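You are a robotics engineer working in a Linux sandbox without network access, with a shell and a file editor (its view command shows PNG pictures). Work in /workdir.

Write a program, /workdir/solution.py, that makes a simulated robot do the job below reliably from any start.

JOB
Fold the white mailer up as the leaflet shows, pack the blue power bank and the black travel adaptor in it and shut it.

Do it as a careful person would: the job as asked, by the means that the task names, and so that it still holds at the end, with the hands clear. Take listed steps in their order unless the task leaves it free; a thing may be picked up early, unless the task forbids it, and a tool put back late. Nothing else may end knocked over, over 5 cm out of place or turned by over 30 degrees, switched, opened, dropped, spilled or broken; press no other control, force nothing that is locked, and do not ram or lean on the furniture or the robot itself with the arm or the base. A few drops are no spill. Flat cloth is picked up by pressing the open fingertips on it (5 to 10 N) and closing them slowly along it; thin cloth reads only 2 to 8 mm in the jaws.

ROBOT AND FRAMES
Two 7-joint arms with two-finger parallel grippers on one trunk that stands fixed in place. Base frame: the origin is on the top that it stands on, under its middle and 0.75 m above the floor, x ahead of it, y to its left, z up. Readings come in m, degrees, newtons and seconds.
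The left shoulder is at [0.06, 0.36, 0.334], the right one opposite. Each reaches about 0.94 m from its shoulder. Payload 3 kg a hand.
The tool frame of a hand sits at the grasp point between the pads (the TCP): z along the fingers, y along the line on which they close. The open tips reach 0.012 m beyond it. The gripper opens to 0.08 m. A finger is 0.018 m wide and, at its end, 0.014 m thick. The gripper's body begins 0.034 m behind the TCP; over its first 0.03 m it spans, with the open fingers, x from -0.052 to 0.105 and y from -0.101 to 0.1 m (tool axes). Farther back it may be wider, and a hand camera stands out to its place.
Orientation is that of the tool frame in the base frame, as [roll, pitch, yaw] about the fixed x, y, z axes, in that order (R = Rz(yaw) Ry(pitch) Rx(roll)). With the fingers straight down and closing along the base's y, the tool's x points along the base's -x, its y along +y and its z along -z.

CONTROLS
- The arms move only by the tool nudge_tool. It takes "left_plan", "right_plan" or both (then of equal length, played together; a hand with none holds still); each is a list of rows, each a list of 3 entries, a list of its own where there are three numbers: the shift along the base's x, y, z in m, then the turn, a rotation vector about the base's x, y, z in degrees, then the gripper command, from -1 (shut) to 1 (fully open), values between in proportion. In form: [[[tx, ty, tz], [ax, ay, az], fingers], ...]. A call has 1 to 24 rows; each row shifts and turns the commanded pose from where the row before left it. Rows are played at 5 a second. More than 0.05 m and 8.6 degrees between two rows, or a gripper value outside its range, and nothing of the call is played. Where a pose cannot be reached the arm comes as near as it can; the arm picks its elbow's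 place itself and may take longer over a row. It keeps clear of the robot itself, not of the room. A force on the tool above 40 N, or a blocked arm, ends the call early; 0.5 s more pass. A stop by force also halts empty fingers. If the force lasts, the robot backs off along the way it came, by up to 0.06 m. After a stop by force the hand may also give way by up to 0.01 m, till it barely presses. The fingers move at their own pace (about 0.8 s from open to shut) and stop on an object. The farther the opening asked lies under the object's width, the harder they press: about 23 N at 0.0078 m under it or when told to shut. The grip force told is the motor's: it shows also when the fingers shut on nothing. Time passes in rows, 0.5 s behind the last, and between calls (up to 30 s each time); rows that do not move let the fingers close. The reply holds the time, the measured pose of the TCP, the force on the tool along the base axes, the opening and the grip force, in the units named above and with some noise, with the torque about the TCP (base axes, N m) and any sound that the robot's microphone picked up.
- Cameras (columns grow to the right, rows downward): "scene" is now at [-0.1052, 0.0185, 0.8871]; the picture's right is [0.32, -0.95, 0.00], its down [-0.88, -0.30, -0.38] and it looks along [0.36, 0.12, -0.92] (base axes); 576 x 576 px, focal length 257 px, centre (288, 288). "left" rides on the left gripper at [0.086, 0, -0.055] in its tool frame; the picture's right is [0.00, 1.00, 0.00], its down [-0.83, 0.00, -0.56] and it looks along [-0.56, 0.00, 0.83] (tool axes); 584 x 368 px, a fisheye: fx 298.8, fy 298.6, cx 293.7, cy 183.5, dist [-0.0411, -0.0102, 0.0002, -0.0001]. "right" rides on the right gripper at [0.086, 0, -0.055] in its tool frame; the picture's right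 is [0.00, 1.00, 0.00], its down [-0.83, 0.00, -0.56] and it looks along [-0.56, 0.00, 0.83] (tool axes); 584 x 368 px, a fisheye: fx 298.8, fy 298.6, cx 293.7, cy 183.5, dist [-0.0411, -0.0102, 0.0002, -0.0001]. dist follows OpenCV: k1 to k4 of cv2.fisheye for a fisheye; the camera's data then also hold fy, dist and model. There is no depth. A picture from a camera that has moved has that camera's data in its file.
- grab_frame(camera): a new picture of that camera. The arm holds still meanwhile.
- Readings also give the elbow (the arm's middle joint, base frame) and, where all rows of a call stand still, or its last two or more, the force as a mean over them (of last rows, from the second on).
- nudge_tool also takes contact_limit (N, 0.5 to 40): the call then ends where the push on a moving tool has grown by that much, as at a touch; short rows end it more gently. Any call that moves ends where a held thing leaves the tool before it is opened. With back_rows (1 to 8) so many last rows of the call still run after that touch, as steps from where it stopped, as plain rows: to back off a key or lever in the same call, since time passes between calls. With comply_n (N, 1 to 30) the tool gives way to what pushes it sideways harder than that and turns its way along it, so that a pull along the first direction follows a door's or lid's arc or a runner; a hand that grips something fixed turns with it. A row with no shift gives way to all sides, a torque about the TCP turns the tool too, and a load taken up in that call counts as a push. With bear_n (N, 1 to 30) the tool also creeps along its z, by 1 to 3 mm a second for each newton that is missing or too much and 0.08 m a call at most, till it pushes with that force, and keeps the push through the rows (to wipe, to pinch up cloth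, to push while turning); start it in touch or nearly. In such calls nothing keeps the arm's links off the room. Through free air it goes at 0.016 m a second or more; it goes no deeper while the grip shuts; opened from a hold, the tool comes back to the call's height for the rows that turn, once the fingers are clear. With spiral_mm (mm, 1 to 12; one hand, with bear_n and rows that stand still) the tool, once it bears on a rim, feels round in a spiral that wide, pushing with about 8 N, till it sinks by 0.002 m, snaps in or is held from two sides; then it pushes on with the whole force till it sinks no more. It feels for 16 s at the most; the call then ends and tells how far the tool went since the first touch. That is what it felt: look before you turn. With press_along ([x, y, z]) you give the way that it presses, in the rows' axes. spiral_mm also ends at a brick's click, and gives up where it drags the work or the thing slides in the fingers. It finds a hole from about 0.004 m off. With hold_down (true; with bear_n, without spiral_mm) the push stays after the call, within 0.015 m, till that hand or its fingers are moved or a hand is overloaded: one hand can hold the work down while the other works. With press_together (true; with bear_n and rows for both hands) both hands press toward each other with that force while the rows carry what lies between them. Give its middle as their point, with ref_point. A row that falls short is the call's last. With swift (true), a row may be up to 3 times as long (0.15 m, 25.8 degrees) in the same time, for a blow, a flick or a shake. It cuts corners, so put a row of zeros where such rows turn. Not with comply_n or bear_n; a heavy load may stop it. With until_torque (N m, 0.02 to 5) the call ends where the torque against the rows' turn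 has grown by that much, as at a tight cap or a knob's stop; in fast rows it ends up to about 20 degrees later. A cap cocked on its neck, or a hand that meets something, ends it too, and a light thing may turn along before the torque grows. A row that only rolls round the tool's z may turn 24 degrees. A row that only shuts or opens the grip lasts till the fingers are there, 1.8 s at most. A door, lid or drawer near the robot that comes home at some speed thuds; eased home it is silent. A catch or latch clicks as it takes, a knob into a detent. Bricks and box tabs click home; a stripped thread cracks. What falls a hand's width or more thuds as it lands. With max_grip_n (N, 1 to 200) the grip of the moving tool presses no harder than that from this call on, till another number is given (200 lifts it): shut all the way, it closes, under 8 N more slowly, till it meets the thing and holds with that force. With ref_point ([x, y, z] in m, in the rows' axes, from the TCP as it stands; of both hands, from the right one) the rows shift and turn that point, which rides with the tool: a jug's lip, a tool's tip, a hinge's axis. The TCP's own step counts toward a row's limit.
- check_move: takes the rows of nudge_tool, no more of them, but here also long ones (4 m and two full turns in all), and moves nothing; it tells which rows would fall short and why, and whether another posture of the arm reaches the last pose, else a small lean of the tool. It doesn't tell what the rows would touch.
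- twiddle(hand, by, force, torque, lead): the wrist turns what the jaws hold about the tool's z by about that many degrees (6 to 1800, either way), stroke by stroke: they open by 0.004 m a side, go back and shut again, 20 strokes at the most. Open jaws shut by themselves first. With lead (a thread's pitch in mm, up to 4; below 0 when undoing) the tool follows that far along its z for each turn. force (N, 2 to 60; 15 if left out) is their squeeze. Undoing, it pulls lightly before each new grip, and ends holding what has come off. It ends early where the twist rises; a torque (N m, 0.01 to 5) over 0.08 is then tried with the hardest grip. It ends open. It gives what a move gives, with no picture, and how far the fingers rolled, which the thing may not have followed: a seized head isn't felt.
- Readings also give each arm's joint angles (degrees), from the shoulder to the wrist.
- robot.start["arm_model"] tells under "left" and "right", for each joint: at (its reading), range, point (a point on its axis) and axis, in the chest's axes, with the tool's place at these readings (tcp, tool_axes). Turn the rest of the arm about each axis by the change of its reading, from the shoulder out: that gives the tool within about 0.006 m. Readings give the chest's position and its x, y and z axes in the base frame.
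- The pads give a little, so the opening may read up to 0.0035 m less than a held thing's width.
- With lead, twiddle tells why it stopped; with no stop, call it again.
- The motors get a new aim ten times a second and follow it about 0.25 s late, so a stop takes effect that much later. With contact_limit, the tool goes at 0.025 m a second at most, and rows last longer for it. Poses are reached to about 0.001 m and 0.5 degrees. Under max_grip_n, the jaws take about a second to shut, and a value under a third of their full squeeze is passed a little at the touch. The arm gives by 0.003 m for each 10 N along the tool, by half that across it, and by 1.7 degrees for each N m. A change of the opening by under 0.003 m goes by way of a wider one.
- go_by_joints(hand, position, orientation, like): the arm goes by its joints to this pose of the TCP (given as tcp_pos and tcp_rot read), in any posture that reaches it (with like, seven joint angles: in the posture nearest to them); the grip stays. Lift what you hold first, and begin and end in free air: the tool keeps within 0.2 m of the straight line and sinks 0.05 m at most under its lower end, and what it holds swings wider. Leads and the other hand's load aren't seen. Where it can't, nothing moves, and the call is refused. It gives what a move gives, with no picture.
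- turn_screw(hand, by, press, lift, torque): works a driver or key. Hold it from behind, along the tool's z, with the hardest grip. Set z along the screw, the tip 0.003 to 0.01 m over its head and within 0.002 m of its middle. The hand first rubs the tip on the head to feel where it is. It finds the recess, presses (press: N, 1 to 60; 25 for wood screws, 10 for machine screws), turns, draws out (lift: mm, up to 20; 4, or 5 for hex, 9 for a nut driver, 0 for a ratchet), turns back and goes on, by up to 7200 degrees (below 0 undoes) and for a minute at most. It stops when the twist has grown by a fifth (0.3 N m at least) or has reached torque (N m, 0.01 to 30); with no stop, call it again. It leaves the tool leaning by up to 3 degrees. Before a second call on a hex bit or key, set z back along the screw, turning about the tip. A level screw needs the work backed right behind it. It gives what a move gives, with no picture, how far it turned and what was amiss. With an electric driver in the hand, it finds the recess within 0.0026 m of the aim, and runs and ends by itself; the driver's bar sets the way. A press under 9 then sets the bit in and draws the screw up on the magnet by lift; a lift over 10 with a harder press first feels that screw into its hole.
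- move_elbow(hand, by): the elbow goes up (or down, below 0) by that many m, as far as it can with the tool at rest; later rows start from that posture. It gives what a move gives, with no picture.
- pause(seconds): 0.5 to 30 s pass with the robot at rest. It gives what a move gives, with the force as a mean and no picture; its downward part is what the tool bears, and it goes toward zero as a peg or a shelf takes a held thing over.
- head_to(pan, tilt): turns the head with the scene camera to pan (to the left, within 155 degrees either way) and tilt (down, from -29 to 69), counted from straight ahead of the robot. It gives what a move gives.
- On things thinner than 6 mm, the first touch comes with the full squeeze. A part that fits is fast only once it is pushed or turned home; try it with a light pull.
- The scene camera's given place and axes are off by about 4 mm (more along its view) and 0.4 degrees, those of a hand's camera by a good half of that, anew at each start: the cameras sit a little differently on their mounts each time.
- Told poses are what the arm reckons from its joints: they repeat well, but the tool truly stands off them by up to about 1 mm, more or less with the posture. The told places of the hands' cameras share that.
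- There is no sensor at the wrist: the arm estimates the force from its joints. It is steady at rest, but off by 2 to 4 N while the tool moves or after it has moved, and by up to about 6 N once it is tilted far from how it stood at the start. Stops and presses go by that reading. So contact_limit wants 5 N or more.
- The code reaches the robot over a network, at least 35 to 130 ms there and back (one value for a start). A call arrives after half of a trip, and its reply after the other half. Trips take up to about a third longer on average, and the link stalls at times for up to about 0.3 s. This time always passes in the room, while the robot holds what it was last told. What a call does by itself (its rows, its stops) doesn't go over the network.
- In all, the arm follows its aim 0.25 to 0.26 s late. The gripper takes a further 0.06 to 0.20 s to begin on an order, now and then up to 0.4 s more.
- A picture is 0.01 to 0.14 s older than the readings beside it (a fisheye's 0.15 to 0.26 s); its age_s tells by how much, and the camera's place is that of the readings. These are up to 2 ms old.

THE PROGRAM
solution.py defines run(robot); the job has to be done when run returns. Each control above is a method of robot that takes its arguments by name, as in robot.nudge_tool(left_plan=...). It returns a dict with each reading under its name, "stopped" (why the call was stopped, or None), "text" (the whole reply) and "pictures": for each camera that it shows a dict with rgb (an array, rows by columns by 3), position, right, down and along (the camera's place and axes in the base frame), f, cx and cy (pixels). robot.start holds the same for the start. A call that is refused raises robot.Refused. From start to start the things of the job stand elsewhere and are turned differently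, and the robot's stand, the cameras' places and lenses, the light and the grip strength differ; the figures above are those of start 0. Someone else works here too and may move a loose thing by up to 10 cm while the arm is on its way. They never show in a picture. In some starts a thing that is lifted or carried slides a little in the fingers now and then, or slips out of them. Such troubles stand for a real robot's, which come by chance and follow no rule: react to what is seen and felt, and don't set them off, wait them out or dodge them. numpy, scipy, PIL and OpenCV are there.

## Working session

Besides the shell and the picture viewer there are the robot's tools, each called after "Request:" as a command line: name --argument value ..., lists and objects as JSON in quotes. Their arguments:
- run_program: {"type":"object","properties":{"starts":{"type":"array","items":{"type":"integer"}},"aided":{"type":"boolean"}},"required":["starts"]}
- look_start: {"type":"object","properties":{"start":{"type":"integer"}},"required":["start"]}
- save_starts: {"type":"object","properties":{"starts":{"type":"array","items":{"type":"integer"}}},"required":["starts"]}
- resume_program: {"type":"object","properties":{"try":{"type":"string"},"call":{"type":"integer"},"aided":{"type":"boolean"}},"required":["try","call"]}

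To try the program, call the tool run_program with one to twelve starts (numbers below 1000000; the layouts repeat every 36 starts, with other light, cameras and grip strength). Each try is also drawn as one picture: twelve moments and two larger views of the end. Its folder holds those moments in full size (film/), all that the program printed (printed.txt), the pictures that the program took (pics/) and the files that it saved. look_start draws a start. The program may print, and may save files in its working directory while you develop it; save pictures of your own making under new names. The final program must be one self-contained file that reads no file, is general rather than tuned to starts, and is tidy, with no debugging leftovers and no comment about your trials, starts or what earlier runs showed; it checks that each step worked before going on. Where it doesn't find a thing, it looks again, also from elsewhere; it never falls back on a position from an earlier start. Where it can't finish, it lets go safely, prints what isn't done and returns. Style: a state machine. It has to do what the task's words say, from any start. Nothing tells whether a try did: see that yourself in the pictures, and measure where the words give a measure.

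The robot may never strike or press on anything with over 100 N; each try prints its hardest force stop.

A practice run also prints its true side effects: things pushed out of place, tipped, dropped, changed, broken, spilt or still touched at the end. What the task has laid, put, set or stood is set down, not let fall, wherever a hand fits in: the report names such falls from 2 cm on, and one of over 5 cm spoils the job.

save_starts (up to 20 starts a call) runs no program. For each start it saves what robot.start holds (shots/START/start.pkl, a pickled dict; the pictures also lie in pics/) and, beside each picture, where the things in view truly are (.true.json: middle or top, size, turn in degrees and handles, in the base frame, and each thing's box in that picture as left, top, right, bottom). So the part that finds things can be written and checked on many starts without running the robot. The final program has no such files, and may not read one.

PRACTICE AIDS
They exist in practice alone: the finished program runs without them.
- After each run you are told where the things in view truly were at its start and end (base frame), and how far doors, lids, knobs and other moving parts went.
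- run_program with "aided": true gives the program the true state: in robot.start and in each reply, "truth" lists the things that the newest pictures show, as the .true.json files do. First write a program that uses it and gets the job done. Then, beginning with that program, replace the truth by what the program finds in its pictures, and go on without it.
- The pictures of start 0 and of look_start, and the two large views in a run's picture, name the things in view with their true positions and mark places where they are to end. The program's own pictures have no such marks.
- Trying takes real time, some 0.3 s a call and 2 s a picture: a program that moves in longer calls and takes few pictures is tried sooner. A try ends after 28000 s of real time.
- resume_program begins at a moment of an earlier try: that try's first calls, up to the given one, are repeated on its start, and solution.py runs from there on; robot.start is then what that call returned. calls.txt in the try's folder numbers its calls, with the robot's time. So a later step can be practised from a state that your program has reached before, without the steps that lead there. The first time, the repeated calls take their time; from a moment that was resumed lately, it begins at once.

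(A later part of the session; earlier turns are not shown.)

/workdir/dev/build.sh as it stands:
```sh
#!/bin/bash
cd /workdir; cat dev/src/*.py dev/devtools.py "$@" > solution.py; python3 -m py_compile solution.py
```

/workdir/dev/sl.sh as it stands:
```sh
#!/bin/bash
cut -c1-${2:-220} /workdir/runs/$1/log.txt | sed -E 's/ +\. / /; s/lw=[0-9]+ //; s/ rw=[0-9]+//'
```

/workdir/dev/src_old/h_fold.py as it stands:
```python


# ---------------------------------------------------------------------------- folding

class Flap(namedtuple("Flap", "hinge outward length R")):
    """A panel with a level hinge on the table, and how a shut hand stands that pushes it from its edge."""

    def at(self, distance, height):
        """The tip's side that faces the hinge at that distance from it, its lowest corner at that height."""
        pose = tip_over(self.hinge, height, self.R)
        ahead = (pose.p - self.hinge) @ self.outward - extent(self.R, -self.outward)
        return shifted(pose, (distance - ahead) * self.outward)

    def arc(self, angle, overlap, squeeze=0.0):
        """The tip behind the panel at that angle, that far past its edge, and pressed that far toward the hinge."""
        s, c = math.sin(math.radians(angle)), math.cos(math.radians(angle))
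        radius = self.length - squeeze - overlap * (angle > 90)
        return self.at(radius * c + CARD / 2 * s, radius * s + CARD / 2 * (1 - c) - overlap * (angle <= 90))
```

```bash
cd /workdir; cat dev/src/h_fold.py | head -300
```

```text
# ---------------------------------------------------------------------------- folding

# Where the mailer has to lie for each step, so that both arms have room and the table still bears it.
FLAT_PLACE = Place(0.052, 0, -90)
WING_PLACE = Place(0.122, 0, -90)
BACK_PLACE = Place(0.16, 0, -90)
SIDE_PLACE = {"left": Place(0.292, -0.04, -90), "right": Place(0.292, 0.075, -90)}
LAST_WALL_PLACE = Place(0.334, -0.077, -83)
PACK_PLACE = Place(0.28, 0, -90)

SPRUNG = 16  # The angle at which a panel rests after its first lift.
# Angles of a side's outer wall and of its inner wall against that, as the side is first lifted and then rolled.
SIDE_LIFT = ((3, 11), (7, 13), (10, 15), (13, 19), (16, 23), (19, 26), (25, 29), (31, 32), (38, 35), (45, 38), (50, 42))
SIDE_RAISE = ((18, 2), (22, 3), (25, 5), (27, 11), (28, 22), (33, 25), (38, 29), (45, 33), (52, 37), (62, 41), (75, 46))
SIDE_ROLL = ((87, 55), (90, 70), (90, 80), (90, 90))
# Opening, X and height of fingertips that squeeze a side; they rise as its tabs ride up on the bottom.
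SIDE_SQUEEZE = ((0.04, 0.0755, 0.033), (0.032, 0.0795, 0.033), (0.024, 0.0835, 0.032), (0.02, 0.085, 0.0335),
                (0.016, 0.087, 0.0355), (0.012, 0.0885, 0.0375), (0.0085, 0.0895, 0.039))
# Slope of the lid, distance of the rear fingertip from its hinge, and opening, as the lid is shut.
LID_SHUT = ((133, 0.11, 0.044), (133, 0.103, 0.044), (133, 0.095, 0.048), (133, 0.085, 0.052), (134, 0.077, 0.052),
            (139, 0.07, 0.052), (143, 0.066, 0.052), (148, 0.065, 0.052), (154, 0.065, 0.052), (157, 0.065, 0.058))
LID_HOME = ((159, 0.065, 0.066), (161, 0.065, 0.073), (164, 0.066, 0.08), (172, 0.066, 0.08), (178, 0.066, 0.08),
            (183, 0.066, 0.08))


def slope(degrees):
    return heading(degrees)[:2]


def side_edge(outer, inner, length=0.07):
    """X and height of the point on the outside of an inner wall that lies that far from its hinge."""
    return (vec(0.093, CARD / 2) + 0.073 * slope(outer) + 0.007 * slope(outer + inner / 2)
            + length * slope(outer + inner) + CARD / 2 * slope(outer + inner - 90))


def lifted(shape, hand):
    """Whether a finger gets behind the free edge of a side."""
    outer, top, inner = (shape.angles[name] for name in of(hand, SIDE_PARTS))
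    return side_edge(outer, top + inner)[1] > 0.043


def near(place, goal, distance=0.012, angle=3.0):
    return place.apart(goal) < distance and abs(wrap(place.yaw - goal.yaw)) < angle


class Flap(namedtuple("Flap", "hinge outward length R")):
    """A panel with a level hinge on the table, and how a shut hand stands that pushes it from its edge."""

    def at(self, distance, height):
        """The tip's side that faces the hinge at that distance from it, its lowest corner at that height."""
        pose = tip_over(self.hinge, height, self.R)
        ahead = (pose.p - self.hinge) @ self.outward - extent(self.R, -self.outward)
        return shifted(pose, (distance - ahead) * self.outward)

    def beyond(self, gap, height):
        return self.at(self.length + gap, height)

    def arc(self, angle, overlap, squeeze=0.0):
        """The tip behind the panel at that angle, that far past its edge, and pressed that far toward the hinge."""
        c, s = slope(angle)
        radius = self.length - squeeze - overlap * (angle > 90)
        return self.at(radius * c + CARD / 2 * s, radius * s + CARD / 2 * (1 - c) - overlap * (angle <= 90))


class Folder:
    """The folds of the mailer. Card springs back, so each crease is bent well past where it is to stay."""

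    def __init__(self, rig, eyes):
        self.rig, self.eyes = rig, eyes

    def approach(self, hand, pose, opening):
        """Hovers over a pose and makes sure that the mailer is still where it was."""
        self.rig.hover(hand, pose, opening)
        self.eyes.confirm(hand)

    def hold_down(self, hand, pose, opening, depth=0.005):
        self.rig.rest(OTHER[hand])
        self.approach(hand, pose, opening)
        self.rig.press(hand, pose, depth)

    def pinch(self, hand, pose, **options):
        rig = self.rig
        rig.opening[hand] = 0.01
        rig.must({hand: pose}, step=0.003)
        rig.grip(hand, 0, **options)
        if not 0.0012 < rig.gap(hand) < 0.006:
            raise Trouble("the fingers missed the card")

    # ------------------------------------------------------------------------ panels with a level hinge

    def prise(self, flaps, give=0.0):
        """Lifts flat panels by pushing on their cut edges, so that they stay far enough up for a finger.

        The push follows the mailer as far as that may give way. Gives the flaps as they were felt.
        """
        rig = self.rig
        heights = rig.seat({hand: flap.beyond(0.008, 0) for hand, flap in flaps.items()})
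        if len(flaps) == 1:
            (hand, flap), = flaps.items()
            error = rig.find_edge(hand, flap.beyond(0, heights[hand]), flap.outward)
            flaps = {hand: flap._replace(hinge=flap.hinge + error)}
        rig.must({hand: flap.beyond(-0.003, heights[hand]) for hand, flap in flaps.items()}, step=0.002, wait=1)
        rig.must({hand: [flap.arc(angle, -heights[hand], 0.003 + give * min(1, angle / 20)) for angle in np.linspace(2, 47, 10)]
                  for hand, flap in flaps.items()})
        rig.must({hand: [flap.arc(47, 0, -0.006), flap.beyond(0.01, 0.6 * flap.length)]
                  for hand, flap in flaps.items()}, step=0.012)
        return flaps

    def bend(self, flaps, start, top, overlap):
        """Pushes raised panels over to the top angle, with the tips at last that far past their edges."""
        rig = self.rig
        start = min(start, 80)
        rig.must({hand: [flap.arc(start, -0.02, -0.008), flap.arc(start, 0.011, -0.007)]
                  for hand, flap in flaps.items()}, step=0.012)
        up = np.r_[np.linspace(start, min(top, 90), math.ceil((90 - start) / 7) + 1), np.arange(top, 95, -6.0)[::-1]]
        rig.must({hand: [flap.arc(angle, np.interp(angle, (90, 120, max(top, 121)), (0.011, 0.013, overlap)),
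                                  0.002 * (angle < 110)) for angle in up] for hand, flap in flaps.items()})
        rig.dwell()
        rig.must({hand: [flap.arc(angle, np.interp(angle, (120, max(top, 121)), (0.013, overlap)))
                         for angle in np.arange(top - 10, 0.55 * top - 25, -10)] for hand, flap in flaps.items()})

    def fold_flap(self, hand, flap, angle, top, overlap=0.013, give=0.0):
        self.rig.hover(hand, flap.beyond(0.008, 0), 0)
        if angle < 13:
            flap = self.prise({hand: flap}, give)[hand]
        else:
            self.rig.descend({hand: flap.arc(min(angle, 80), 0, -0.008)}, 0.02)
        self.bend({hand: flap}, max(angle, SPRUNG), top, overlap)

    def crease_tuck(self, shape):
        """The tuck flap is left springy: pressing on the front wall, it keeps the lid shut."""
        box = shape.place
        self.hold_down("left", tip_over(box.at(-0.068, 0.12), CARD, attitude(box.yaw + 18)), 0.04)
        flap = Flap(box.at(0.04, 0.254), heading(box.yaw + 90), 0.0665, attitude(box.yaw + 180))
        self.fold_flap("right", flap, shape.angles["tuck"], 112)
        self.rig.leave(*HANDS, over=0.05)

    def crease_wings(self, shape, hands):
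        """Two flat wings are prised against each other; else one is folded while the other hand holds the lid."""
        rig, box = self.rig, shape.place
        broad = {hand: Flap(box.at(-SIDE[hand] * 0.082, 0.206), heading(box.yaw + 90 + 90 * SIDE[hand]), 0.063,
                            attitude(box.yaw + 90)) for hand in HANDS}
        narrow = {hand: flap._replace(R=attitude(box.yaw + 90 - 90 * SIDE[hand])) for hand, flap in broad.items()}
        if max(shape.angles[hand + " wing"] for hand in HANDS) < 9:
            rig.hover("left", broad["left"].beyond(0.008, 0), 0)
            self.approach("right", broad["right"].beyond(0.008, 0), 0)
            self.prise(broad)
            self.bend(narrow, SPRUNG, 154, 0.024)
        else:
            hand, other = hands[0], OTHER[hands[0]]
            self.hold_down(other, tip_over(box.at(-SIDE[other] * 0.075, 0.09), CARD,
                                           attitude(box.yaw + 90 - 70 * SIDE[other])), 0)
            self.fold_flap(hand, narrow[hand], shape.angles[hand + " wing"], 154, 0.024)
        rig.leave(*HANDS, over=0.05)

    def crease_front(self, shape):
        """The wall is lifted with the left hand close to its hinge, and bent over with that hand out of its way."""
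        rig, box, front = self.rig, shape.place, shape.angles["front"]
        Y, lean, top = (-0.032, 0, 76) if front < 22 else (0.042, 4, 143)
        self.hold_down("left", tip_over(box.at(-0.121, Y), CARD, attitude(box.yaw - 90, lean, box.yaw - 90)), OPEN, 0.007)
        flap = Flap(box.at(0.025, -0.0615), heading(box.yaw - 90), 0.0725, attitude(box.yaw + 180))
        self.fold_flap("right", flap, front, top, give=0.002)
        rig.leave("right", over=0.05)
        rig.rest("right")
        # The push may have crept the mailer toward the table's edge.
        rig.by("left", 0.003 * UP, step=0.002)
        rig.by("left", vec(np.clip(SIDE_PLACE["left"].x - 0.005 - box.x, -0.015, 0), 0, 0), step=0.003)
        rig.leave("left", over=0.05)

    # ------------------------------------------------------------------------ the back wall, by a wing of the lid

    @staticmethod
    def on_wing(box, back, short=0.0):
        """The right hand on the right wing, with the back wall at an angle and the lid level."""
        Y, z = vec(0.0615, CARD / 2) + (0.0725 - short) * slope(back) + (0.037, 0.03)
        return Pose(box.at(0.082, Y, z), attitude(box.yaw + 90))

    def take_wing(self, shape):
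        rig, pose = self.rig, self.on_wing(shape.place, shape.angles["back"])
        self.approach("right", pose, 0.03)
        rig.descend({"right": pose}, 0.05)
        rig.must({"right": pose}, step=0.015)
        self.pinch("right", pose)

    def drop_wing(self, goal, back):
        rig = self.rig
        rig.must({"right": self.on_wing(goal, back)}, step=0.012)
        self.eyes.expect(goal)
        rig.grip("right", 0.03)
        rig.leave("right", over=0.06)

    def crease_back(self, shape):
        """The wing cranks the back wall over, the left hand making way for it, and then takes the mailer forward."""
        rig, box, back = self.rig, BACK_PLACE, shape.angles["back"]
        close, aside = (tip_over(box.at(-0.058, Y), CARD, attitude(box.yaw + 90)) for Y in (0.016, -0.034))

        def crank(start, end):
            angles = np.linspace(start, end, math.ceil(abs(end - start) / 6.5) + 1)[1:]
            rig.must({"right": [self.on_wing(box, angle, 0.001) for angle in angles]})

        rig.rest("right")
        rig.hover("left", aside, 0.04)
        self.take_wing(shape)
        rig.must({"right": self.on_wing(box, back)}, step=0.01)
        self.eyes.expect(box)
        if back < 30:
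            rig.press("left", close, 0.006)
            crank(back, 88)
            back = 36
            crank(88, back)
            rig.by("left", 0.012 * UP, step=0.006)
        rig.press("left", aside, 0.0055)
        for start, end in ((back, 90), (90, 76)):
            crank(start, 138)
            rig.dwell()
            crank(138, end)
        rig.leave("left")
        self.drop_wing(SIDE_PLACE["left"], 72)

    # ------------------------------------------------------------------------ carrying by the front wall

    @staticmethod
    def on_front(box, X, lean=0.0):
        return tip_over(box.at(X, -0.0615 - lean), 0.056, attitude(box.yaw + 180))

    def take_front(self, shape, X):
        rig = self.rig
        start = self.on_front(shape.place, X, 0.05 * slope(shape.angles["front"])[0])
        rig.rest("left")
        self.approach("right", start, 0.03)
        rig.descend({"right": start}, 0.03)
        rig.must({"right": start}, step=0.015)
        self.pinch("right", self.on_front(shape.place, X), max_grip_n=200)

    def drop_front(self, goal, X):
        rig = self.rig
        rig.move({"right": self.on_front(goal, X)}, step=0.01)
        self.eyes.expect(goal)
        rig.grip("right", 0.03)
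        rig.leave("right")

    def carry(self, shape, goal):
        if shape.angles["front"] > 60:
            self.take_front(shape, 0.03)
            self.drop_front(goal, 0.03)
        else:
            self.rig.rest("left")
            self.take_wing(shape)
            self.drop_wing(goal, shape.angles["back"])

    # ------------------------------------------------------------------------ the ears

    def turn_ear(self, shape, hand, wall):
        """On a back ear the hand leans out, so that it passes the lid's wing."""
        rig, box = self.rig, shape.place
        sx, sy = -SIDE[hand], 1 if wall == "back" else -1

        def fork(angle, lean_out=0.0):
            c, s = slope(angle)
            along = sx * c * heading(box.yaw) - sy * s * heading(box.yaw + 90)
            lean = np.interp(angle, (50, 120), (0, 16)) if wall == "back" else 0
            point = box.at(sx * 0.09, sy * (0.0615 + lean_out)) + (0.049 if wall == "back" else 0.042) * along
            return tip_over(point, 0.05 - 0.009 * slope(lean)[1], attitude(bearing(-along), lean, bearing(along)))

        start = max(shape.angles["%s %s ear" % (hand, wall)], 0)
        rig.hover(hand, fork(start, 0.012), 0.05)
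        rig.descend({hand: fork(start, 0.012)}, 0.035)
        rig.must({hand: shifted(fork(start, 0.012), 0.002 * UP)}, step=0.02)
        self.pinch(hand, fork(start), max_grip_n=12)
        rig.must({hand: [fork(angle) for angle in np.arange(153, start, -8.0)[::-1]]}, wait=1)
        rig.dwell()
        rig.must({hand: [fork(angle) for angle in np.linspace(153, 88, 9)]})
        rig.grip(hand, 0.02, max_grip_n=200)
        rig.leave(hand, over=0.04)

    def turn_ears(self, shape, hand, walls):
        box, other = shape.place, OTHER[hand]
        X = 0.175 if other == "right" else -0.155
        self.hold_down(other, tip_over(box.at(X, 0.04), CARD, attitude(box.yaw + 90 - 90 * SIDE[other])), 0)
        for wall in walls:
            self.turn_ear(shape, hand, wall)
        self.rig.leave(other, over=0.01)

    def gather_ears(self, shape):
        """The left hand draws both left ears together, which stands the front and back walls up and holds the box."""
        rig, box = self.rig, shape.place
        X = -0.09 - 0.047 * np.mean([slope(shape.angles[ear])[0] for ear in of("left", EARS)])
        steps = [(opening, tip_over(box.at(X, Y), z, attitude(box.yaw + turn))) for opening, Y, z, turn in (
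            (0.044, 0.004, 0.07, 6), (0.036, 0.003, 0.068, 9), (0.028, 0.002, 0.066, 12), (0.02, 0.002, 0.063, 15),
            (0.012, 0.002, 0.06, 18), (0.006, 0.002, 0.057, 18), (0, 0.002, 0.056, 18))]
        rig.rest("right")
        self.approach("left", steps[0][1], steps[0][0])
        rig.descend({"left": steps[0][1]}, 0.012)
        for rig.opening["left"], pose in steps:
            rig.must({"left": pose}, step=0.002, wait=1)

    def push_ear_in(self, box, Y):
        """Pushes a left ear in that has crept open, for it would hold the side down."""
```

```bash
cd /workdir; cat dev/src/h_fold.py | tail -n +301
```

```text
        rig = self.rig
        outside, inside = (tip_over(box.at(X, Y), 0.04, attitude(box.yaw + 90)) for X in (-0.136, -0.101))
        rig.hover("left", outside, 0)
        rig.descend({"left": outside}, 0.04)
        rig.must({"left": [outside, inside, outside]}, step=0.008)
        rig.leave("left", over=0.04)

    # ------------------------------------------------------------------------ the side walls

    def lift_side(self, box, hand):
        """Prises a side up on one corner of the fingertip, gets the other corner below its edge and creases it."""
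        rig, sx = self.rig, -SIDE[hand]
        upright, outward = attitude(box.yaw + 90 + 90 * sx), sx * heading(box.yaw)
        radial = bearing(box.at(sx * 0.25) - FOOT[hand])
        first = upright.T @ (-0.009 * outward - 0.0145 * heading(box.yaw + 90)) + TIP * UP

        def touching(corner, Y, X, z, yaw, lean):
            R = about(heading(radial + 90), lean) @ about(UP, -sx * yaw) @ upright
            return Pose(box.at(sx * X, Y, z) - R @ corner, R)

        def on_first(X, z, yaw=6, lean=0):
            return touching(first, -0.0145, X, z, yaw, lean)

        height = rig.seat({hand: on_first(0.251, 0)})[hand]
        box = box.moved(rig.find_edge(hand, on_first(0.243, height), outward))
        rig.must({hand: on_first(0.24, height)}, step=0.001, wait=1)
        lift = [side_edge(0, angle, 0.0665) + (0, height) for angle in (1, 3, 6, 10)]
        rig.must({hand: [on_first(*point) for point in lift]})
        X, z = lift[-1]
        flush = on_first(X, z, 0, 15)
        second = flush.R.T @ (box.at(sx * X, 0.0145, z) - flush.p)
        rig.must({hand: [on_first(X, z, 6, lean) for lean in (4, 8, 12, 15, 15)] + [on_first(X, z, 3, 15), flush]
                  + [touching(second, 0.0145, X, z, yaw, lean) for yaw, lean in (
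                      (-3, 15), (-5, 15), (-5, 15), (-5, 11), (-5, 7), (-5, 3), (-5, 0), (0, 0))]})
        path = [side_edge(*angles) + (-0.0035 if angles[0] < 20 else -0.002, height) for angles in SIDE_LIFT]
        rig.must({hand: [touching(second, 0.0145, X, z, 0, 0) for X, z in path]}, step=0.01)
        rig.dwell(2)
        rig.must({hand: [on_first(0.19, 0.125, 0), on_first(0.24, 0.18, 0)]}, step=0.015)
        return box

    @staticmethod
    def astride_side(box, hand, X, z):
        return tip_over(box.at(-SIDE[hand] * X, 0.004), z, attitude(box.yaw + 90))

    def roll_side(self, box, hand):
        """One finger raises a side that has been lifted and rolls its inner wall over the ears."""
        rig = self.rig

        def face(X, z):
            return self.astride_side(box, hand, X + 0.0145 + rig.opening[hand] / 2, z)

        def behind(outer, inner, squeeze=0.0):
            over = outer + inner > 90
            X, z = side_edge(outer, inner, 0.07 - 0.015 * over)
            return face(X - squeeze, z - 0.015 * (not over))

        rig.must({hand: [face(0.245, 0.08), face(0.25, 0.04)]}, step=0.015)
        rig.must({hand: [behind(*angles, 0.001) for angles in SIDE_RAISE]}, step=0.012)
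        for rig.opening[hand] in (0.016, 0.032, 0.048, 0.065):
            rig.must({hand: behind(*SIDE_RAISE[-1], 0.001)})
        rig.must({hand: [behind(*angles) for angles in SIDE_ROLL] + [face(0.033, 0.063)]}, step=0.008)
        for rig.opening[hand] in (0.056, 0.048):
            rig.must({hand: face(0.033, 0.063)})

    def catch_side(self, box, hand, outer):
        """A side that has been rolled and has sprung open again is raised by the lower finger of a leaning hand."""
        rig, outward = self.rig, -SIDE[hand] * heading(box.yaw)

        def behind(angle, gap, lean):
            X, z = vec(0.093, CARD / 2) + 0.0615 * slope(angle) + (0.0025 + gap) * slope(angle - 90)
            R = attitude(box.yaw + 90, lean, bearing(outward))
            across = R[:, 1] * np.sign(R[:, 1] @ outward)
            return Pose(box.at(0, 0.004, z) + X * outward - TIP * R[:, 2] - rig.opening[hand] / 2 * across, R)

        rig.opening[hand] = 0.07
        start = behind(outer, 0.016, 28)
        over = shifted(start, -0.045 * start.R[:, 2])
        rig.hover(hand, over, 0.07)
        rig.descend({hand: over}, 0)
        rig.must({hand: start}, step=0.008)
        for angle, rig.opening[hand] in zip(np.linspace(outer, 80, 4), (0.07, 0.063, 0.056, 0.048)):
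            rig.must({hand: behind(angle, 0, 28)}, step=0.006)
        rig.must({hand: [behind(90, 0, lean) for lean in (28, 21, 14, 7, 0)]}, step=0.006)

    def squeeze_side(self, box, hand):
        """The fingers go down astride a side that is rolled over, and close on it."""
        rig = self.rig
        rig.must({hand: self.astride_side(box, hand, 0.0715, 0.033)}, step=0.005)
        rig.clicks = 0
        for rig.opening[hand], X, z in SIDE_SQUEEZE:
            rig.must({hand: self.astride_side(box, hand, X, z)}, step=0.002, wait=1 if rig.opening[hand] > 0.022 else 2)
        self.squeeze_home(box, hand)

    def squeeze_home(self, box, hand):
        """Squeezes a side and rocks the hand till both tabs have clicked.

        Leaning out, the inner finger lifts the tabs over the bottom; leaning in, it draws them down into their slots.
        """
        rig, upright = self.rig, self.astride_side(box, hand, 0.0895, 0.039)

        def lean(degrees):
            R = about(heading(box.yaw + 90), -SIDE[hand] * degrees) @ upright.R
            rig.move({hand: Pose(upright.p, R)}, step=0.003, wait=2)

        for _ in range(4):
            rig.opening[hand] = 0
            lean(0)
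            if rig.clicks < 2 and rig.gap(hand) > 0.0108:
                for degrees in (3, 6, 8, 4, 0):
                    lean(degrees)
            for degrees in (-3, -6, -8, -10):
                if rig.clicks < 2:
                    lean(degrees)
            rig.grip(hand, rig.gap(hand) + 0.004)
            lean(0)
            if rig.clicks >= 2:
                break
        rig.grip(hand, 0.03)
        rig.leave(hand, over=0.055)

    def squeeze_again(self, shape, hand):
        """For a side that stands, though its tabs were not heard."""
        pose = self.astride_side(shape.place, hand, 0.0835, 0.039)
        self.rig.rest(OTHER[hand])
        self.approach(hand, pose, 0.045)
        self.rig.descend({hand: pose}, 0.045)
        self.rig.must({hand: pose}, step=0.008)
        self.squeeze_home(shape.place, hand)

    def look_at_side(self, box, hand):
        """Makes sure that the other hand still stands on the left ears or pinches the front wall, and looks."""
        rig = self.rig
        rig.hover(hand, tip_over(box.at(-SIDE[hand] * 0.26), 0, attitude(box.yaw + 90 - 90 * SIDE[hand])), 0)
        if rig.pose("left").p[2] - rig.aim["left"].p[2] < 0.0027 if hand == "right" else rig.gap("right") < 0.0012:
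            raise Trouble("the mailer has slipped from the hand that holds it")
        self.eyes.expect(box)
        return self.eyes.glance(hand)

    def fold_side(self, box, hand):
        """Goes on with a side from where it stands (flat, lifted, or rolled and sprung open) till it stays up."""
        for _ in range(4):
            shape = self.look_at_side(box, hand)
            box, (outer, top, inner) = shape.place, (shape.angles[name] for name in of(hand, SIDE_PARTS))
            if outer > 80:
                return
            if not lifted(shape, hand):
                box = self.lift_side(box, hand)
                continue
            if outer > 30 and top + inner > 70:
                self.catch_side(box, hand, outer)
            else:
                self.roll_side(box, hand)
            self.squeeze_side(box, hand)
            if self.rig.clicks >= 2:
                return

    def fold_right_side(self, shape):
        self.gather_ears(shape)
        self.fold_side(shape.place, "right")
        self.rig.leave("left")

    def fold_left_side(self, shape):
        rig = self.rig
        self.take_front(shape, 0.07)
        try:
            hold = self.on_front(LAST_WALL_PLACE, 0.07)
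            rig.must({"right": hold}, step=0.01)
            rig.must({"right": shifted(hold, -0.003 * UP)}, step=0.001)
            for ear, Y in zip(of("left", EARS), (-0.025, 0.02)):
                if shape.angles[ear] < 80 and not lifted(shape, "left"):
                    self.push_ear_in(LAST_WALL_PLACE, Y)
            self.fold_side(LAST_WALL_PLACE, "left")
        finally:
            rig.let_go("left")
            rig.rest("left")
            self.drop_front(PACK_PLACE, 0.07)

    # ------------------------------------------------------------------------ the lid

    def raise_lid(self, box, start):
        """Creases the lid till it rests half shut; the finger slides toward the hinge, so that the mailer does not tip."""
        rig, R = self.rig, attitude(box.yaw + 90, 20, box.yaw + 90)

        def behind(angle, gap):
            past = angle > 70
            distance = np.interp(angle, (80, 105, 130, 150), (0.11, 0.1, 0.089, 0.083)) if past else 0.1215
            Y, z = (LID_HINGE + distance * slope(angle) + CARD / 2 * slope(angle - 90)
                    + 0.0103 * slope(-20) + TIP * past * slope(70))
            return Pose(box.at(0, Y + gap, z), R)

        self.approach("right", shifted(behind(start, 0.04), 0.06 * UP), 0)
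        rig.must({"right": [behind(start, 0.04), behind(start, 0.015)]}, step=0.02)
        rig.must({"right": [behind(start, 0)] + [behind(angle, -0.002) for angle in np.arange(140, start, -5)[::-1]]},
                 step=0.012)
        for angle in (147, 154, 161, 168):
            rig.must({"right": behind(angle, 0)}, step=0.006)
            if rig.force("right")[2] > 18:
                raise Trouble("the lid met something")
        rig.dwell()
        rig.must({"right": [behind(angle, 0) for angle in np.arange(160, 105, -8)]})
        rig.must({"right": [behind(112, 0.015), shifted(behind(112, 0.015), 0.07 * UP)]}, step=0.02)

    def tuck_lid(self, box, start):
        """Astride the lid's front crease, one right finger pushes the lid down and the other steers the tuck flap in.

        Meanwhile the left fingers stand behind the back wall, or the flap would push the mailer away.
        """
        rig = self.rig

        def astride(angle, distance):
            Y, z = LID_HINGE + distance * slope(angle) + CARD / 2 * slope(angle - 90)
            return tip_over(box.at(0, Y - rig.opening["right"] / 2), z, attitude(box.yaw + 180))

        def behind(X, gap, height):
            return tip_over(box.at(X, 0.07 + gap), 0.058 + height, attitude(box.yaw - 90, 38, box.yaw + 90))

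        def follow(steps):
            for angle, distance, rig.opening["right"] in steps:
                rig.must({"right": astride(max(angle, start + 3), distance)}, step=0.006)
                if rig.force("right")[2] > 18 and angle < 175:
                    raise Trouble("the lid met something")

        rig.opening["right"] = LID_SHUT[0][2]
        first = shifted(astride(start, 0.12), 0.008 * heading(box.yaw + 90))
        rig.hover("left", behind(-0.19, 0.035, 0.05), 0.05)
        rig.must({"left": behind(-0.19, 0.035, 0.05)})
        self.approach("right", shifted(first, 0.055 * UP), LID_SHUT[0][2])
        rig.must({"right": shifted(first, 0.055 * UP)}, wait=3)
        rig.must({"right": shifted(first, -0.006 * UP)}, step=0.008)
        follow(LID_SHUT[:1])
        try:
            rig.must({"left": [behind(-0.08, 0.035, 0.035), behind(0, 0.03, 0.02), behind(0, 0.015, 0)]}, step=0.02)
            rig.must({"left": behind(0, -0.001, 0)}, step=0.004)
            follow(LID_SHUT[1:])
        finally:
            rig.move({"left": [behind(0, 0.03, 0.005), behind(-0.08, 0.05, 0.035), behind(-0.19, 0.05, 0.05)]}, step=0.02)
        follow(LID_HOME)
        rig.dwell()
        rig.by("right", 0.03 * UP, step=0.006)
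        rig.leave(*HANDS)

    def press_lid(self, box):
        pose = tip_over(box.at(0, -0.035), 0.0755, attitude(box.yaw + 180))
        self.approach("right", pose, 0)
        self.rig.descend({"right": pose}, 0.035)
        self.rig.move({"right": shifted(pose, -0.004 * UP)}, step=0.004)
        self.rig.dwell()
        self.rig.leave("right")

    def work_lid(self, shape):
        """Does the next thing that the lid needs."""
        start = shape.angles["back"] + shape.angles["lid"]
        self.rig.rest("left")
        if start < 105:
            self.raise_lid(shape.place, start - 3)
        elif start < 155:
            self.tuck_lid(shape.place, start)
        else:
            self.press_lid(shape.place)
```

```bash
cd /workdir; dev/sl.sh 083_start119 200 | sed -n '/== tuck/,/== back/p' | head -50; echo; dev/sl.sh 083_start107 160 | sed -n '1,/== tuck/p' | grep -v "^== lay\|blank t" | head -50;  echo; dev/sl.sh 083_start125 160 | sed -n '1,/== tuck/p' | grep -v "^== lay\|blank t" | head -50; cat dev/res.py
```

```text
== tuck [168] t=322
[175] SHAPE3 0.99 err 0.1,-0.5,-0.0  t=330 | box 52,-9,-87 
[183] t=346 | l [168,65,15] F[-3,3,16] g40 | r [397,-32,16] F[0,0,0] g0 | box 52,-9,-87 
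[184] t=348 | l [168,64,15] F[-2,3,16] g40 | r [397,-32,13] F[-2,-3,8] g0 | box 52,-9,-87 
[185] t=349 | l [168,64,15] F[-3,3,16] g40 | r [396,-32,13] F[0,-1,0] g0 | box 52,-9,-87 
   [186] nudge_tool stopped in row 12 (right hand): the force on the tool changed by as much as was asked; the commanded pose now  
[188] t=355 | l [168,64,15] F[-3,4,17] g40 | r [387,-32,14] F[6,-2,0] g0 | box 51,-8,-87 
[189] t=357 | l [168,64,15] F[-2,4,17] g40 | r [368,-33,61] F[6,-3,0] g0 | box 50,-8,-87 T=41
[190] t=359 | l [168,64,15] F[-1,3,18] g40 | r [398,-30,53] F[-2,-1,0] g0 | box 50,-8,-87 T=15
[190]   prise t=359 | box 50,-8,-87 T=15
[191] t=361 | l [168,64,15] F[-2,2,17] g40 | r [392,-30,22] F[-2,0,1] g0 | box 50,-8,-87 T=15
[192] t=364 | l [168,64,15] F[-3,2,16] g40 | r [303,-35,65] F[2,0,1] g0 | box 50,-7,-88 T=108
[194] t=370 | l [168,64,15] F[-3,1,17] g40 | r [372,-31,45] F[0,0,3] g0 | box 50,-7,-88 T=60
[194]   bend t=370 | box 50,-7,-88 T=60
== tuck [195] t=372
[202] SHAPE3 0.98 err -0.2,-0.5,0.0  t=378 | box 50,-7,-88 T=60
== wings [202] t=378
[208]   drag t=395 | box 122,-2,-86 T=60
== wings [208] t=395
[215] SHAPE3 0.99 err -0.1,-0.8,0.1  t=403 | box 122,-2,-86 T=60
[220] t=414 | l [317,177,15] F[0,0,0] g0 | r [338,-156,15] F[-1,1,1] g0 | box 122,-2,-86 T=60
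   [221] nudge_tool stopped in row 4 (left hand): the force on the tool passed its limit at 40 N (the readings are from after the  
   [222] nudge_tool stopped in row 4 (right hand): the force on the tool passed its limit at 40 N (the readings are from after the 
[223] t=422 | l [317,177,12] F[-3,0,10] g0 | r [338,-156,12] F[-2,-1,10] g0 | box 122,-2,-86 T=60
[224] t=423 | l [317,178,12] F[0,-1,2] g0 | r [337,-156,12] F[0,0,0] g0 | box 122,-2,-86 T=60
[225] t=425 | l [316,169,12] F[1,7,0] g0 | r [337,-149,12] F[0,-8,3] g0 | box 121,-3,-86 T=60
[226] t=428 | l [318,150,58] F[-2,7,3] g0 | r [336,-130,58] F[-1,-7,3] g0 | box 122,-2,-86 T=60
[227] t=429 | l [316,180,50] F[-1,-2,0] g0 | r [338,-159,49] F[1,0,1] g0 | box 121,-8,-88 T=60
[227]   prise t=429 | box 121,-8,-88 T=60
[228] t=432 | l [318,169,20] F[-1,0,0] g0 | r [336,-149,20] F[-1,-1,1] g0 | box 120,-6,-87 T=60
[229] t=437 | l [324,67,32] F[0,0,0] g0 | r [330,-46,32] F[-1,0,1] g0 | box 116,-9,-87 T=60
[231] t=443 | l [319,130,57] F[-2,-1,0] g0 | r [334,-109,56] F[-2,0,0] g0 | box 116,-9,-87 T=60
[231]   bend t=443 | box 116,-9,-87 T=60
== wings [232] t=445
[239] SHAPE3 0.99 err -0.2,-0.5,0.1  t=451 | box 116,-9,-87 T=60
[248] t=467 | l [314,158,24] F[0,-1,2] g0 | r [210,-80,15] F[-2,-3,13] g0 | box 116,-9,-87 T=60
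[249] t=472 | l [319,56,33] F[-1,0,3] g0 | r [210,-80,15] F[-2,-4,16] g0 | box 116,-9,-88 T=60
[251] t=478 | l [316,119,57] F[0,-1,0] g0 | r [210,-80,15] F[-2,-4,17] g0 | box 116,-9,-88 T=60
[251]   bend t=478 | box 116,-9,-88 T=60
== wings [252] t=480
[259] SHAPE3 0.97 err 0.1,-0.7,-0.0  t=486 | box 116,-9,-88 T=60
[268] t=502 | l [203,68,15] F[-1,1,16] g0 | r [329,-159,21] F[0,0,2] g0 | box 116,-9,-88 T=60
[269] t=507 | l [203,69,15] F[-3,6,18] g0 | r [324,-57,33] F[-1,0,4] g0 | box 117,-9,-87 T=60
[271] t=513 | l [203,69,15] F[-3,6,19] g0 | r [327,-120,57] F[-1,1,1] g0 | box 117,-9,-87 T=60
[271]   bend t=513 | box 117,-9,-87 T=60
== wings [272] t=515
[279] SHAPE3 0.95 err 0.1,-0.6,0.0  t=521 | box 117,-9,-87 T=60
== back [279] t=521

== survey [0] t=0
  table [-0.435  0.405 -0.515  1.035]
  item blue  0.154,-0.142,172 err 0.9,0.8,0.5 
  item black 0.167,0.642,94 err 1.5,0.6,2.5 
== clear [15] t=22
  item blue  None None 
[20] TROUBLE the blue power bank is not where it was @clear:2213>put_aside:1490>take:1476>pick:1441>item_near:1256 t=31 | l [154,-142,94] F[1,0,1] g80 q[79,18,0
== clear [23] t=35
  item blue  0.100,-0.065,174 err 3.0,-3.1,-5.5 
  item blue  0.155,-0.023,1 err -0.7,1.3,1.0 
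[38]   draw_out t=55 | box 226,300,103 
== clear [38] t=55
  item blue  0.156,-0.022,1 err 0.3,1.9,1.0 
[47]   pick t=70 | box 226,300,103 
[49]   carry t=79 | box 226,300,103 
   [51] nudge_tool stopped in row 6 (left hand): the force on the tool changed by as much as was asked; the commanded pose now li 
[54]   set_down t=86 | box 226,300,103 
  item blue  0.320,0.642,132 err -1.9,-0.2,-0.5 
== clear [56] t=87
   [63] nudge_tool stopped in row 16 (right hand): the force on the tool passed its limit at 40 N (the readings are from after th 
   [64] nudge_tool stopped in row 6 (right hand): the force on the tool passed its limit at 40 N (the readings are from after the 
[69]   push t=120 | box 262,360,134 
[79]   push t=142 | box 259,453,176 
[88]   drag t=162 | box 256,268,155 
[98]   push t=181 | box 248,313,171 li=-2 lt=-2
[107]   push t=198 | box 237,329,178 li=-2 lt=-2
[117]   push t=216 | box 221,329,-178 
[126]   push t=230 | box 201,358,-162 
   [133] nudge_tool stopped in row 13 (right hand): the force on the tool passed its limit at 40 N (the readings are from after th 
[137]   push t=253 | box 220,376,-138 
[146]   push t=271 | box 163,319,-134 
[155]   drag t=292 | box 130,137,-147 
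[165]   push t=312 | box 150,180,-116 
[174]   drag t=332 | box 74,49,-125 
[182]   drag t=349 | box 151,35,-125 
[191]   push t=367 | box 68,11,-101 
[200]   push t=383 | box 63,28,-91 
[208]   drag t=397 | box 52,4,-91 
== tuck [232] t=434

== survey [0] t=0
  table [-0.485  0.355 -0.565  0.985]
  item blue  0.202,-0.174,20 err 1.6,0.2,-1.0 
  item black 0.270,0.541,13 err 0.3,-0.0,-4.0 
== clear [15] t=22
  item blue  0.200,-0.176,20 err -0.1,-1.8,-0.5 
[24]   pick t=38 | box 185,176,80 
[27]   carry t=52 | box 185,176,80 
   [29] nudge_tool stopped in row 6 (left hand): the force on the tool changed by as much as was asked; the commanded pose now li 
[31]   set_down t=58 | box 185,176,80 
  item blue  0.181,0.720,161 err 0.1,-0.6,0.0 
== clear [33] t=60
[41]   drag t=78 | box 261,156,81 
[51]   push t=96 | box 217,61,52 
[61]   push t=114 | box 164,5,37 
[69]   drag t=129 | box 151,-33,34 
[79]   push t=151 | box 130,-136,-11 
[88]   push t=168 | box 104,-157,-25 
[98]   push t=188 | box 62,-216,-36 
[107]   drag t=210 | box 166,-18,-33 
[117]   push t=229 | box 87,-44,-62 
[126]   push t=244 | box 53,-43,-68 
[135]   push t=260 | box 6,-27,-74 
[144]   push t=277 | box 4,-48,-88 
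[152]   drag t=293 | box 52,-7,-86 
[161]   push t=307 | box 39,-7,-89 
[169]   drag t=320 | box 52,0,-89 
== tuck [193] t=356
"""res.py RUN CALL EYES [STATE] [STOPSTATE]: builds a solution that resumes there"""
import sys, pickle, zlib, base64, os
run, n, eyes = sys.argv[1], int(sys.argv[2]), sys.argv[3]
S = pickle.load(open('/workdir/runs/%s/snaps.pkl' % run, 'rb'))
k = max(k for k in S if k <= n)
state = sys.argv[4] if len(sys.argv) > 4 and sys.argv[4] != '-' else S[k]['state']; stop = sys.argv[5] if len(sys.argv) > 5 else None
open('/workdir/tmp/resume.py', 'w').write('''
def experiment(robot):
    if robot.start['time_s'] < 5:
        rig = DevRig(robot); DevJob(rig, LogEyes(rig)).run(); rig.look(); rig.say('end'); return
    rig = DevRig(robot); eyes = %s(rig); restore(rig, eyes, %r, %d); job = DevJob(rig, eyes)
    if %r: setattr(job, %r, lambda: 'done')
    job.run(%r); rig.look(); rig.say('end')
''' % (eyes, base64.b64encode(zlib.compress(pickle.dumps(S[k]))), n, stop, stop, state))
os.system('/workdir/dev/build.sh /workdir/tmp/resume.py'); print(k, state)
```

```bash
cd /workdir; python3 dev/res.py 083_start103 100 LogEyes lay_out tuck
```

```text
100 lay_out
```

Request:
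resume_program --try "083_start103" --call 100 --aided true

```text
start 103: the program ran to its end; ended at 383 s after 107 calls; force stops 0; side effects: none; picture: runs/084_start103/film.png
truly, at the start (base frame, m): white mailer middle [0.248, 0.258, 0.002], turned 96.0 degrees; blue power bank middle [0.077, -0.154, 0.011], turned -96.0 degrees; white mailer inside top [0.244, 0.258, 0.003], turned 96.0 degrees; black travel adaptor middle [0.156, 0.593, 0.013], turned 173.0 degrees; folded teal t-shirt middle [-0.005, 0.798, 0.031], turned 91.0 degrees; folded teal t-shirt middle [-0.013, 0.793, 0.01], turned 89.0 degrees
truly, at the end (base frame, m): white mailer middle [0.056, 0.007, 0.002], turned -91.0 degrees; blue power bank middle [0.301, 0.662, 0.011], turned -41.0 degrees; white mailer inside top [0.06, 0.007, 0.003], turned -91.0 degrees; black travel adaptor middle [0.156, 0.593, 0.013], turned 173.0 degrees; white mailer left lid wing middle [0.253, 0.113, 0.002], turned to 0.1 degrees (shut 90.0, open 0.0); white mailer right lid wing middle [0.249, -0.106, 0.002], turned to 0.1 degrees (shut 90.0, open 0.0); white mailer left back ear middle [0.155, 0.123, 0.002], turned to 0.1 degrees (shut 90.0, open 0.0); white mailer right back ear middle [0.151, -0.113, 0.002], turned to 0.1 degrees (shut 90.0, open 0.0); white mailer tuck flap middle [0.343, 0.002, 0.002], turned to 0.0 degrees (shut 90.0, open 0.0)
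truly, parts that move: white mailer right front ear turns from 90 (shut) to 0 (open) degrees: -0 at the start, -0 to -0 on the way, 0 at the end; white mailer right wall top turns from 90 (shut) to 0 (open) degrees: 0 at the start, 0 to 0 on the way, 0 at the end; white mailer right inner wall turns from 90 (shut) to 0 (open) degrees: 0 at the start, 0 to 0 on the way, 0 at the end; white mailer right outer wall turns from 90 (shut) to 0 (open) degrees: 0 at the start, 0 to 0 on the way, 0 at the end; white mailer front wall turns from 90 (shut) to 0 (open) degrees: 0 at the start, 0 to 0.1 on the way, 0 at the end; white mailer right back ear turns from 90 (shut) to 0 (open) degrees: 0 at the start, 0 to 0.1 on the way, 0.1 at the end; white mailer left front ear turns from 90 (shut) to 0 (open) degrees: -0 at the start, -0 to 0.1 on the way, 0 at the end; white mailer left inner wall turns from 90 (shut) to 0 (open) degrees: 0 at the start, -1.7 to 0 on the way, 0 at the end
Done.
```

```bash
cd /workdir; cat dev/src/*.py > solution.py; python3 -m py_compile solution.py; wc solution.py; python3 -m pyflakes solution.py 2>&1 | head; python3 - <<'E'
import ast,re,collections
s=open('/workdir/solution.py').read(); t=ast.parse(s)
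names=collections.Counter(re.findall(r'[A-Za-z_]\w*',s))
for n in ast.walk(t):
    if isinstance(n,(ast.FunctionDef,ast.ClassDef)) and names[n.name]<2: print('unused def',n.name)
    if isinstance(n,ast.Assign):
        for g in n.targets:
            for m in ast.walk(g):
                if isinstance(m,ast.Name) and names[m.id]<2: print('unused',m.id,m.lineno)
                if isinstance(m,ast.Attribute) and names[m.attr]<2: print('unused attr',m.attr,m.lineno)
for f in ast.walk(t):
    if isinstance(f,ast.FunctionDef):
        loads={m.id for m in ast.walk(f) if isinstance(m,ast.Name) and isinstance(m.ctx,ast.Load)}
        for a in f.args.args:
            if a.arg not in loads and a.arg not in('self','cls'): print('unused arg',f.name,a.arg)
        for m in ast.walk(f):
            if isinstance(m,ast.Name) and isinstance(m.ctx,ast.Store) and m.id not in loads and m.id!='_': print('unused local',f.name,m.id,m.lineno)
print([ (i+1,len(l)) for i,l in enumerate(s.split('\n')) if len(l)>122])
E
grep -n "open(\|print(\|truth\|pickle" solution.py
```

```text
  2331  13390 113456 solution.py
python3.13: No module named pyflakes
unused local search_place row 1081
unused local search_place row 1084
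unused local move attempt 264
unused local walls x0 481
[(703, 126), (735, 128), (795, 125), (926, 127), (943, 125), (969, 126), (1000, 123), (1047, 129), (1132, 124), (1389, 132), (1402, 129), (1506, 124), (1576, 126), (1717, 128), (2093, 123)]
451:def footprint(item, place):
980:    corners = turned(footprint(item, Place(0, 0, 0))[None], yaws[:, None])
1206:            self.room.update([self.shape.place.spread(OUTLINE)] + [footprint(*pair) for pair in self.places.items()])
1213:        outlines = [footprint(item, place) for item, place in self.places.items() if item != mover]
1354:    return (footprint(item, place)[:, 1] * np.sign(place.y)).min() < (0.345 if place.y > 0 else 0.315)
2208:                print("While %s: %s." % (self.STATES[state][0], trouble))
2213:            print("While drawing back: %s." % trouble)
2215:        print("Not done: %s." % ", ".join(self.STATES[name][0] for name in left) if left else "Done.")
```

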